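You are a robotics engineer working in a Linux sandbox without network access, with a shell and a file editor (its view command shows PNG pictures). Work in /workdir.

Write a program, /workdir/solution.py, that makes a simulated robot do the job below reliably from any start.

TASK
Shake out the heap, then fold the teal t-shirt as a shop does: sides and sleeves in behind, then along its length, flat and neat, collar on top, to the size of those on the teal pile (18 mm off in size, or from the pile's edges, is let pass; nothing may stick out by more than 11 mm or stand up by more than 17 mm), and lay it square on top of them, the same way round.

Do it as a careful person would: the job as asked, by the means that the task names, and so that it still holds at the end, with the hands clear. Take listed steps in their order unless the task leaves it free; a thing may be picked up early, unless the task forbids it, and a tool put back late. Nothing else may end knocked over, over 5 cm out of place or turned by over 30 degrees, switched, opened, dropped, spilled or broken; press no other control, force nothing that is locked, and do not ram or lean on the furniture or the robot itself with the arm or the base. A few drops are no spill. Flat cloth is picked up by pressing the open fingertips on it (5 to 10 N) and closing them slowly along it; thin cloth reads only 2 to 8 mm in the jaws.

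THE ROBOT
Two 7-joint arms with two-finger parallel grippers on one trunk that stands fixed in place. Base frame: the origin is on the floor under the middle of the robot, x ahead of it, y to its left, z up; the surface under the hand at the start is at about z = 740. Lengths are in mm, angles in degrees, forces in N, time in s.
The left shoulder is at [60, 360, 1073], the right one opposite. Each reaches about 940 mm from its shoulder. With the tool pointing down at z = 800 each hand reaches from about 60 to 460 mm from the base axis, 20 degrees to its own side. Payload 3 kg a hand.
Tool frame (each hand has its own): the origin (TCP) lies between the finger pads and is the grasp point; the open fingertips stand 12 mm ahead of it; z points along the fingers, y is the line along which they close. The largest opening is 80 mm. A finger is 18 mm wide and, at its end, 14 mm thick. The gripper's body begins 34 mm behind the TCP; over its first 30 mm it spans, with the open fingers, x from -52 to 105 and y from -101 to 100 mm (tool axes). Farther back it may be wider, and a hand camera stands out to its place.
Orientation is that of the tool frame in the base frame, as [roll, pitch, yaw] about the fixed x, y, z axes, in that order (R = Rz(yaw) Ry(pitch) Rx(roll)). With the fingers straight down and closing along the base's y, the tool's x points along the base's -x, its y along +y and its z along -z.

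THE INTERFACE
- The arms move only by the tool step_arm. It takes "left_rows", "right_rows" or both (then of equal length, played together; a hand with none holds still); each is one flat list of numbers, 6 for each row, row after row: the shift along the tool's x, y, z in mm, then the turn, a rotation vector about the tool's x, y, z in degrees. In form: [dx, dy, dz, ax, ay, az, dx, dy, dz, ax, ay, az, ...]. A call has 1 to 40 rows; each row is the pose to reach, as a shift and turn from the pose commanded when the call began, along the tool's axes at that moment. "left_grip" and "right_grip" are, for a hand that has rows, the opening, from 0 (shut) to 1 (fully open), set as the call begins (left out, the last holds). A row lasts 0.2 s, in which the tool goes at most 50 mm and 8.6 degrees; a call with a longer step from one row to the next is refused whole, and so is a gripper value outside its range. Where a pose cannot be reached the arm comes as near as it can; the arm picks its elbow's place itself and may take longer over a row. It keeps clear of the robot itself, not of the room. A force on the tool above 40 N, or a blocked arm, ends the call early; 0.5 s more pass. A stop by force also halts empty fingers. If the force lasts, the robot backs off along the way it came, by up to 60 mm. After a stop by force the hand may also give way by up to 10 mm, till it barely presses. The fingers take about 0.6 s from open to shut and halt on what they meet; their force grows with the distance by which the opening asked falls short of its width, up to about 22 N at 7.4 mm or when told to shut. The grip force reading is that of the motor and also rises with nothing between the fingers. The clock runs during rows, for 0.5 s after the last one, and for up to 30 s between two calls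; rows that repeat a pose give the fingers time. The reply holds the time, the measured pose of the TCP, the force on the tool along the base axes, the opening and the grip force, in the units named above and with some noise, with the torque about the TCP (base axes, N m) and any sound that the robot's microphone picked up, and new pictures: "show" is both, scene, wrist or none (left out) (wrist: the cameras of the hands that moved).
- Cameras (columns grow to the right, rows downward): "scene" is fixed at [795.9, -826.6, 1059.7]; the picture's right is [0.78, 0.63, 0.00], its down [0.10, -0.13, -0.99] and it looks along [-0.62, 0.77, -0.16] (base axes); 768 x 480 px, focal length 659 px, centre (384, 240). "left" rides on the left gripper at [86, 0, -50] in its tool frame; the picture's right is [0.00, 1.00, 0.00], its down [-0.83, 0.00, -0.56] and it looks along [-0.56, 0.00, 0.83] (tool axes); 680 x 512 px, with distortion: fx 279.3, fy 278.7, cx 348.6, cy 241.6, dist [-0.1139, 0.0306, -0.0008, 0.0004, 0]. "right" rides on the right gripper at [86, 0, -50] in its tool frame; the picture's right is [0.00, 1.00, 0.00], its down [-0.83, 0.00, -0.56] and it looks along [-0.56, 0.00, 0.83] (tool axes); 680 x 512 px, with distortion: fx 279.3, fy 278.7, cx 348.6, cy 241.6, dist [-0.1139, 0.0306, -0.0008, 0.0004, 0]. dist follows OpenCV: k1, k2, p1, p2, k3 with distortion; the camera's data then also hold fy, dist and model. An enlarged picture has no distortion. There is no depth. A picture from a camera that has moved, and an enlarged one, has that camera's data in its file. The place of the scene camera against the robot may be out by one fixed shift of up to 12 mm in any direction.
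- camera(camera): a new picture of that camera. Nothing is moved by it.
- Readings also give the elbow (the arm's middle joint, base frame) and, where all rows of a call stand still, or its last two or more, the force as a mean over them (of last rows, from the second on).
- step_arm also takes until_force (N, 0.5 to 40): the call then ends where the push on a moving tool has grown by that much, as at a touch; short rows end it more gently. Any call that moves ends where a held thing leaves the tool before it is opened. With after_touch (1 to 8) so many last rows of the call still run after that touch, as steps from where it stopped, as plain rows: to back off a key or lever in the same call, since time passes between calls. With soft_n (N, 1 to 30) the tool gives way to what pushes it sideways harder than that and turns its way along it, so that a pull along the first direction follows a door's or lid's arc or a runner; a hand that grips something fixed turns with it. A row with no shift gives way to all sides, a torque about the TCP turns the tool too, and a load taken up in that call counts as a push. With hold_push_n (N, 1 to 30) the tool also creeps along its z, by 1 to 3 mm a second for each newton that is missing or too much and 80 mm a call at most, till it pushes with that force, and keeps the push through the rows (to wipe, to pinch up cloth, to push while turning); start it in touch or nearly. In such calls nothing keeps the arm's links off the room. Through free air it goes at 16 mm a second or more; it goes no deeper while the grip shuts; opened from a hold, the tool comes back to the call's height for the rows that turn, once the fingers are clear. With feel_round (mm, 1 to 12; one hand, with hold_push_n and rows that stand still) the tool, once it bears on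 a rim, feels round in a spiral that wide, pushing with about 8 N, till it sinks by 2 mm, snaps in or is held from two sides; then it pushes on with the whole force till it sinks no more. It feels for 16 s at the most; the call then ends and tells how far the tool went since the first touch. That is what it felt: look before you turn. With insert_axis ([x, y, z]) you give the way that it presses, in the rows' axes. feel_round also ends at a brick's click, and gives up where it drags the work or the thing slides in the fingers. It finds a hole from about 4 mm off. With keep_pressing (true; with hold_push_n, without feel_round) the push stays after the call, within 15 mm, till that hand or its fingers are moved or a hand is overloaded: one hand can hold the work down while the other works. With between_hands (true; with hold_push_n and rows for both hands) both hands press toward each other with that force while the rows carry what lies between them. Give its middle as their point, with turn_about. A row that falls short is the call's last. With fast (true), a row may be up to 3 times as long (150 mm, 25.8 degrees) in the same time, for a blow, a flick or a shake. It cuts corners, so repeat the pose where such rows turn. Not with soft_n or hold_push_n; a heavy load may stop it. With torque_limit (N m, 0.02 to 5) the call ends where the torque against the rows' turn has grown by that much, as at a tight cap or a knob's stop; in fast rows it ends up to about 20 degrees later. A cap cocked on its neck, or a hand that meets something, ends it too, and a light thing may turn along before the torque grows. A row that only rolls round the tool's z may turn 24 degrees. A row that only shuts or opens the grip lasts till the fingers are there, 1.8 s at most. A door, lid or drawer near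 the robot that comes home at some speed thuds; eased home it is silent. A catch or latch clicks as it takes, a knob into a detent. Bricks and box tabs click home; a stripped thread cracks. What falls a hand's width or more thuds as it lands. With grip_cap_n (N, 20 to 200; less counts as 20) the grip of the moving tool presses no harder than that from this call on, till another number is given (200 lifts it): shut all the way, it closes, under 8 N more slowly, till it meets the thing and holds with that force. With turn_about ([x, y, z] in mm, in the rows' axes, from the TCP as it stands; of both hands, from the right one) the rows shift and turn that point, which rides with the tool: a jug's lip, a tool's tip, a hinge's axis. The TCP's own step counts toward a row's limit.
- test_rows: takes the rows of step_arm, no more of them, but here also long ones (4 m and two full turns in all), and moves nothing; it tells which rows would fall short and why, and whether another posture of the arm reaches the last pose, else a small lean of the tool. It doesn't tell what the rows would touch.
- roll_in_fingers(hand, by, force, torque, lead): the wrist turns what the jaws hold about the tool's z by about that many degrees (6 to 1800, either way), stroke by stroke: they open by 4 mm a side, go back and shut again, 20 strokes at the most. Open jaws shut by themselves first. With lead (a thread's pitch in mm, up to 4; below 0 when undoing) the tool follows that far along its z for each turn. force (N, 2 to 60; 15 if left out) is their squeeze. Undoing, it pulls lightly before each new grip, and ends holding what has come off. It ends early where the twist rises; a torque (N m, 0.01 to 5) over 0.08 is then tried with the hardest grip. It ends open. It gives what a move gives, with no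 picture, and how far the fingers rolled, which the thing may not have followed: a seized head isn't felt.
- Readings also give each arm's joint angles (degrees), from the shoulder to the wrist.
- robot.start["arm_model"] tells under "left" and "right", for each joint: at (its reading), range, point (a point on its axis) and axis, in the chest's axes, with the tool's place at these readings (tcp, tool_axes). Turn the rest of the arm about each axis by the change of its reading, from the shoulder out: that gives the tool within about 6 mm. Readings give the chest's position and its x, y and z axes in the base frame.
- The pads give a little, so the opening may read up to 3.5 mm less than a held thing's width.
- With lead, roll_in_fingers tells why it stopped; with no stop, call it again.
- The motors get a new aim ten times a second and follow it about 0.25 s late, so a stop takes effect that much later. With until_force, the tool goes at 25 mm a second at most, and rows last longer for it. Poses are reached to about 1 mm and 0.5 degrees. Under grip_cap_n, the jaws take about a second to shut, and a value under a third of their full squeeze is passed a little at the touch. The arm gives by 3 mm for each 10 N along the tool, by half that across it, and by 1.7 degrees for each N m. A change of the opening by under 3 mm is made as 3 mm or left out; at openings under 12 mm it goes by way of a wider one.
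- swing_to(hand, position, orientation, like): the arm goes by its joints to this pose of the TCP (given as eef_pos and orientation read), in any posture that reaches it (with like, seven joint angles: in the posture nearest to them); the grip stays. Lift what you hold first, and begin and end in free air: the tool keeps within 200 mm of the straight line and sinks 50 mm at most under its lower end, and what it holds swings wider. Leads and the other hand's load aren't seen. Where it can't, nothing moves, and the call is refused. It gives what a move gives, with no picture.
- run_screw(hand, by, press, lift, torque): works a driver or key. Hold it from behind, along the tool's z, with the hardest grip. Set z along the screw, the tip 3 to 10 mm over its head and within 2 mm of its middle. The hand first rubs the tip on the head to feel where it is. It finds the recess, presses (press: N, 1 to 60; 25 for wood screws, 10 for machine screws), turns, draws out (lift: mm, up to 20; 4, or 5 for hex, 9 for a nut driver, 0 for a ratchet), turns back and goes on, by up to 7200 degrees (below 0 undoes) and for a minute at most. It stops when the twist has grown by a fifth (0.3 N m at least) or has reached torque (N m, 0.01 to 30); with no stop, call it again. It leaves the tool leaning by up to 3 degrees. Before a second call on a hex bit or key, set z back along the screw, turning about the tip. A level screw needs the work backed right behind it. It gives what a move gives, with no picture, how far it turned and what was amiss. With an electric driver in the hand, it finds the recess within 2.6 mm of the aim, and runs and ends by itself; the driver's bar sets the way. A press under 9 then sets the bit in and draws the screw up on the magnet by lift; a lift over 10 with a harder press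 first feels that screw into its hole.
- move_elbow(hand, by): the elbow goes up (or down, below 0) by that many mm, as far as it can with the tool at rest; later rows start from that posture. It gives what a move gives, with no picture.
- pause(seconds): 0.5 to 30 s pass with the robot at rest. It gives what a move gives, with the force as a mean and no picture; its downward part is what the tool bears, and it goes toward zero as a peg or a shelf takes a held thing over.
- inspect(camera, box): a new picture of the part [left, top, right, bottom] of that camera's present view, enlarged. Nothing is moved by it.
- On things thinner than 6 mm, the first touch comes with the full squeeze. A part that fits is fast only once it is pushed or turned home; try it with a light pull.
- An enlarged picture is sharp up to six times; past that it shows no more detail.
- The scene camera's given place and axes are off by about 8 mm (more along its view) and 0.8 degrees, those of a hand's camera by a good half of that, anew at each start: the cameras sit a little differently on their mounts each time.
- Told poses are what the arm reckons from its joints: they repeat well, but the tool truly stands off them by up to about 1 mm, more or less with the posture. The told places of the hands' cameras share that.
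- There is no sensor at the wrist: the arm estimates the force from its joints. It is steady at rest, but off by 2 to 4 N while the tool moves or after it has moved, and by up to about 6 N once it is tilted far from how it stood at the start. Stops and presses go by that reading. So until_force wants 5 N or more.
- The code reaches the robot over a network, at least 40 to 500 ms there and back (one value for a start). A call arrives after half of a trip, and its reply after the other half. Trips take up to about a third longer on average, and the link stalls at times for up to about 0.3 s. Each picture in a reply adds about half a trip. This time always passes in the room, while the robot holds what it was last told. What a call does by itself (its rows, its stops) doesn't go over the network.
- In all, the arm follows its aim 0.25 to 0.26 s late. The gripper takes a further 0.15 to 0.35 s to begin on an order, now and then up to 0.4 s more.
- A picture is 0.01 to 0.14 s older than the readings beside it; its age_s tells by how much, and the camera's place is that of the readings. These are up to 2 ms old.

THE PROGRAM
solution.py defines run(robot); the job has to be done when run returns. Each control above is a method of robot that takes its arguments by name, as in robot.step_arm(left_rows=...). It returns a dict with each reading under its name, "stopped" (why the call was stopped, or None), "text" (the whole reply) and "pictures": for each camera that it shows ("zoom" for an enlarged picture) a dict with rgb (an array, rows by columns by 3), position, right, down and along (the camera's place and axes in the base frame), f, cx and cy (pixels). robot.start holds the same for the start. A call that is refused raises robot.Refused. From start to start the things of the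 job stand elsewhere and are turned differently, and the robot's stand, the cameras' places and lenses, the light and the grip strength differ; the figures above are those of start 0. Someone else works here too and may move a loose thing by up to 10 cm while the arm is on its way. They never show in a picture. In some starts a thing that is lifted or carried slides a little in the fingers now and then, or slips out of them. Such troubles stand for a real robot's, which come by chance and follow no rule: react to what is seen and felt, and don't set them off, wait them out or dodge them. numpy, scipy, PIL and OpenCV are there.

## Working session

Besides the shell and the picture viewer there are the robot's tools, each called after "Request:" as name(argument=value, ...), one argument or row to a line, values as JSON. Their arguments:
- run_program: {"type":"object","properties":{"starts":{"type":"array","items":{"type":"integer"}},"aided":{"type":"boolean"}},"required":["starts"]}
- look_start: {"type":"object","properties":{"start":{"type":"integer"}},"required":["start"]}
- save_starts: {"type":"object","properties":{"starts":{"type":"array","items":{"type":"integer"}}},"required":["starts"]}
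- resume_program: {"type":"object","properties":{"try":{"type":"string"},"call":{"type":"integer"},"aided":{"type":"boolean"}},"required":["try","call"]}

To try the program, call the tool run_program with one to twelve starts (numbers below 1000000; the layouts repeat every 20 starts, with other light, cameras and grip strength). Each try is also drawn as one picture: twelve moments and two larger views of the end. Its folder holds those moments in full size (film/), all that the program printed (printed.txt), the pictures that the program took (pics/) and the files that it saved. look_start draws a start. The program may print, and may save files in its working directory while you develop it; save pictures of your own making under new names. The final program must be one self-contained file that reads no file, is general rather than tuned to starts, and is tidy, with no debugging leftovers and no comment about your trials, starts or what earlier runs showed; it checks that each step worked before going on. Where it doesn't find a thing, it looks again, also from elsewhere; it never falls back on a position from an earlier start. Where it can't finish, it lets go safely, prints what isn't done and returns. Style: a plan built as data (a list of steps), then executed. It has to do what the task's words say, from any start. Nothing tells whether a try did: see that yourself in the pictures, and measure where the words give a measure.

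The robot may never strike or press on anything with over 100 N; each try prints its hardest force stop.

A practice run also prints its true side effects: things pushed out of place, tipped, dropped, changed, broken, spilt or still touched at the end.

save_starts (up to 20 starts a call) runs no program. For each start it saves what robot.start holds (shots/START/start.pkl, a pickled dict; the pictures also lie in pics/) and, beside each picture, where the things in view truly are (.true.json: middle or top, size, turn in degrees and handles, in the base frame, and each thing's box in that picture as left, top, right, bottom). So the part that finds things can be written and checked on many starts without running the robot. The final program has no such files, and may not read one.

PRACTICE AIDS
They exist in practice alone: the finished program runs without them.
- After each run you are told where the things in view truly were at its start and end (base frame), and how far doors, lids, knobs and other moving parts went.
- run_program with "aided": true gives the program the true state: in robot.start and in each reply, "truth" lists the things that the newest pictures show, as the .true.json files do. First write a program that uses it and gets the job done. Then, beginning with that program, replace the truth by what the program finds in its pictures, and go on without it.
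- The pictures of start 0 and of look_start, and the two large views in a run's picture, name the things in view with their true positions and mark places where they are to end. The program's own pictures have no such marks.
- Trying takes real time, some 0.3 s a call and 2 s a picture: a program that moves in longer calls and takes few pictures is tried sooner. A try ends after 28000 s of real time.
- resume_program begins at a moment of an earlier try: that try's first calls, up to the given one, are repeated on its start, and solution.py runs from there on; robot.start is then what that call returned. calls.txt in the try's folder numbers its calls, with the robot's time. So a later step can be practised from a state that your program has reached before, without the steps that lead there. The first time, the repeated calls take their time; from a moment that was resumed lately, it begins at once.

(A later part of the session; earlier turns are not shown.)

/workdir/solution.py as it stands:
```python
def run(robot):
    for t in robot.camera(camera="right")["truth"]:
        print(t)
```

View /workdir/runs/044_start243/film.png

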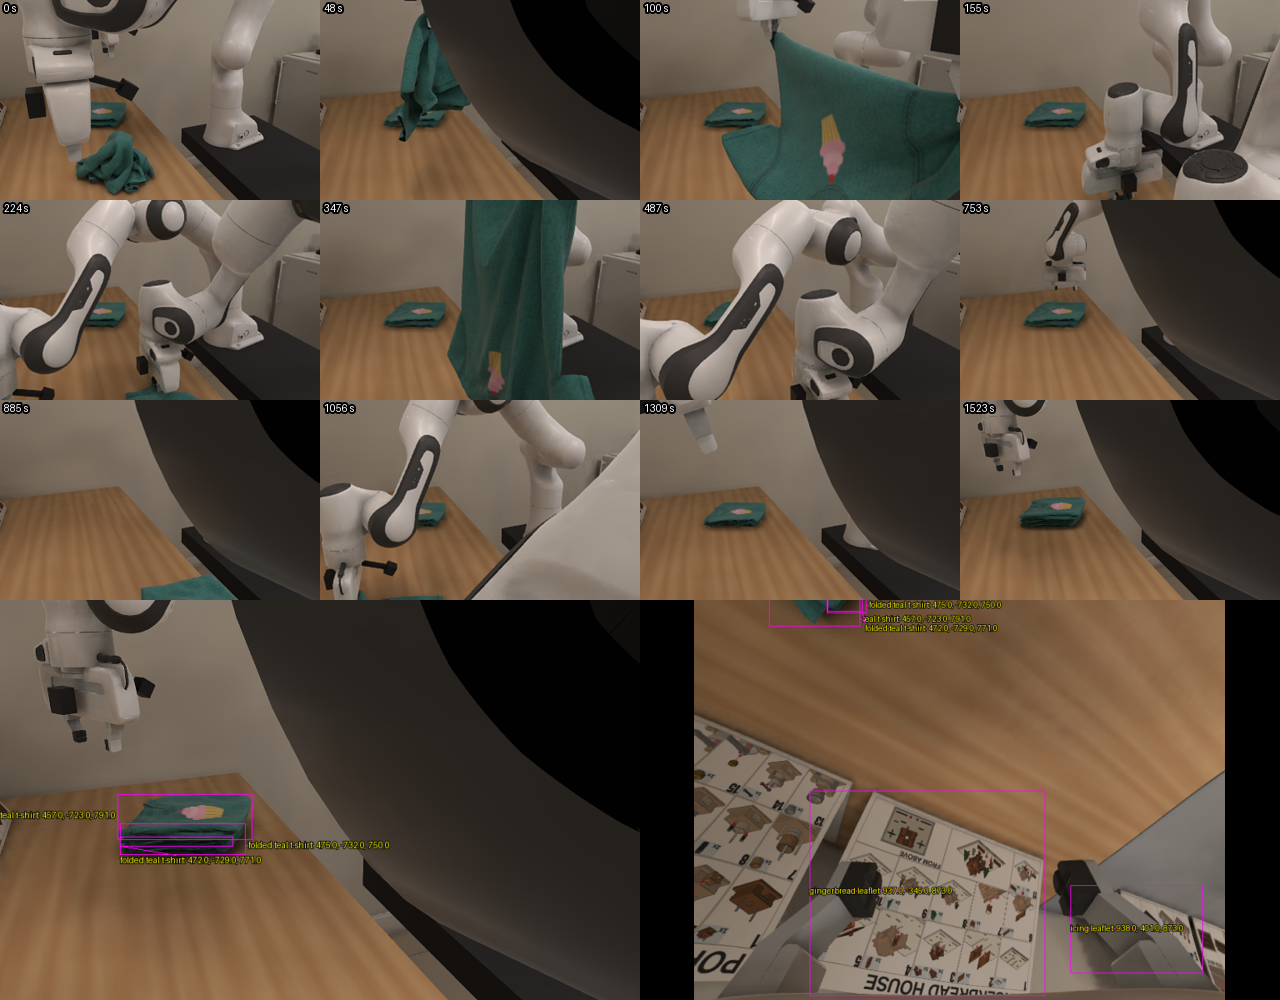

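Request:
resume_program(
  try="runs/044_start242",
  call=208,
  aided=true,
)

```text
start 242: the program ran to its end; ended at 709 s after 1 calls; force stops 0; side effects: none; picture: runs/045_start242/film.png
truly, at the start (base frame, mm): teal t-shirt middle [480.0, -295.0, 775.0], its own corners (two of the hem, then the upper outer ends) [[560.0, -299.0, 742.0], [484.0, -318.0, 741.0], [462.0, -197.0, 741.0], [540.0, -368.0, 743.0]], the middle of its top edge [388.0, -242.0, 741.0], 17% lying open; folded teal t-shirt middle [498.0, -617.0, 771.0], turned -68.0 degrees; folded teal t-shirt middle [506.0, -607.0, 750.0], turned -70.0 degrees
truly, at the end (base frame, mm): teal t-shirt middle [482.0, -621.0, 791.0], its own corners (two of the hem, then the upper outer ends) [[586.0, -552.0, 792.0], [616.0, -602.0, 796.0], [490.0, -583.0, 787.0], [503.0, -632.0, 800.0]], the middle of its top edge [579.0, -581.0, 787.0], 31% lying open; icing leaflet middle [937.0, 397.0, 873.0], turned -90.0 degrees
{'name': 'teal t-shirt', 'centre': [482.0, -621.0, 791.0], 'corners': [[343.0, -558.0, 790.0], [422.0, -753.0, 792.0], [647.0, -660.0, 772.0], [578.0, -480.0, 792.0]], 'top_z': 811.0, 'own_corners': [[586.0, -552.0, 792.0], [616.0, -602.0, 796.0], [490.0, -583.0, 787.0], [503.0, -632.0, 800.0]], 'lies_open': 0.31, 'neck': [579.0, -581.0, 787.0]}
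{'name': 'icing leaflet', 'centre': [937.0, 397.0, 873.0], 'size': [420.0, 193.0, 265.0], 'yaw': -90.0, 'tilt': 0, 'foot_top_z': [740.0, 1005.0]}
```

```bash
cd /workdir && cp tmp/solution_044.py solution.py && cmp solution.py runs/044_start242/solution.py && echo restored
```

```text
restored
```

```bash
cd /workdir && python3 -c "import ast;ast.parse(open('solution.py').read());print('ok')"; cmp solution.py runs/044_start247/solution.py && echo same-as-tested; grep -n -i "trial\|debug\|truth\|earlier run\|# dev\|imwrite\|pickle" solution.py; head -8 solution.py
```

```text
ok
same-as-tested
"""Shakes out the teal t-shirt, folds it as a shop does and lays it on the teal pile.

The shirt is opened in the air and laid face down. Both sides are folded in, then the collar is folded over to the hem.
The packet is lifted by its fold and drawn onto the pile. That takes two hands and only the right one reaches the
pile, so the pile is slid up to the packet for it and slid back afterwards.

Lengths are in mm, angles in degrees, places in the base frame. A pose is a pair (place, rotation matrix).
"""
```

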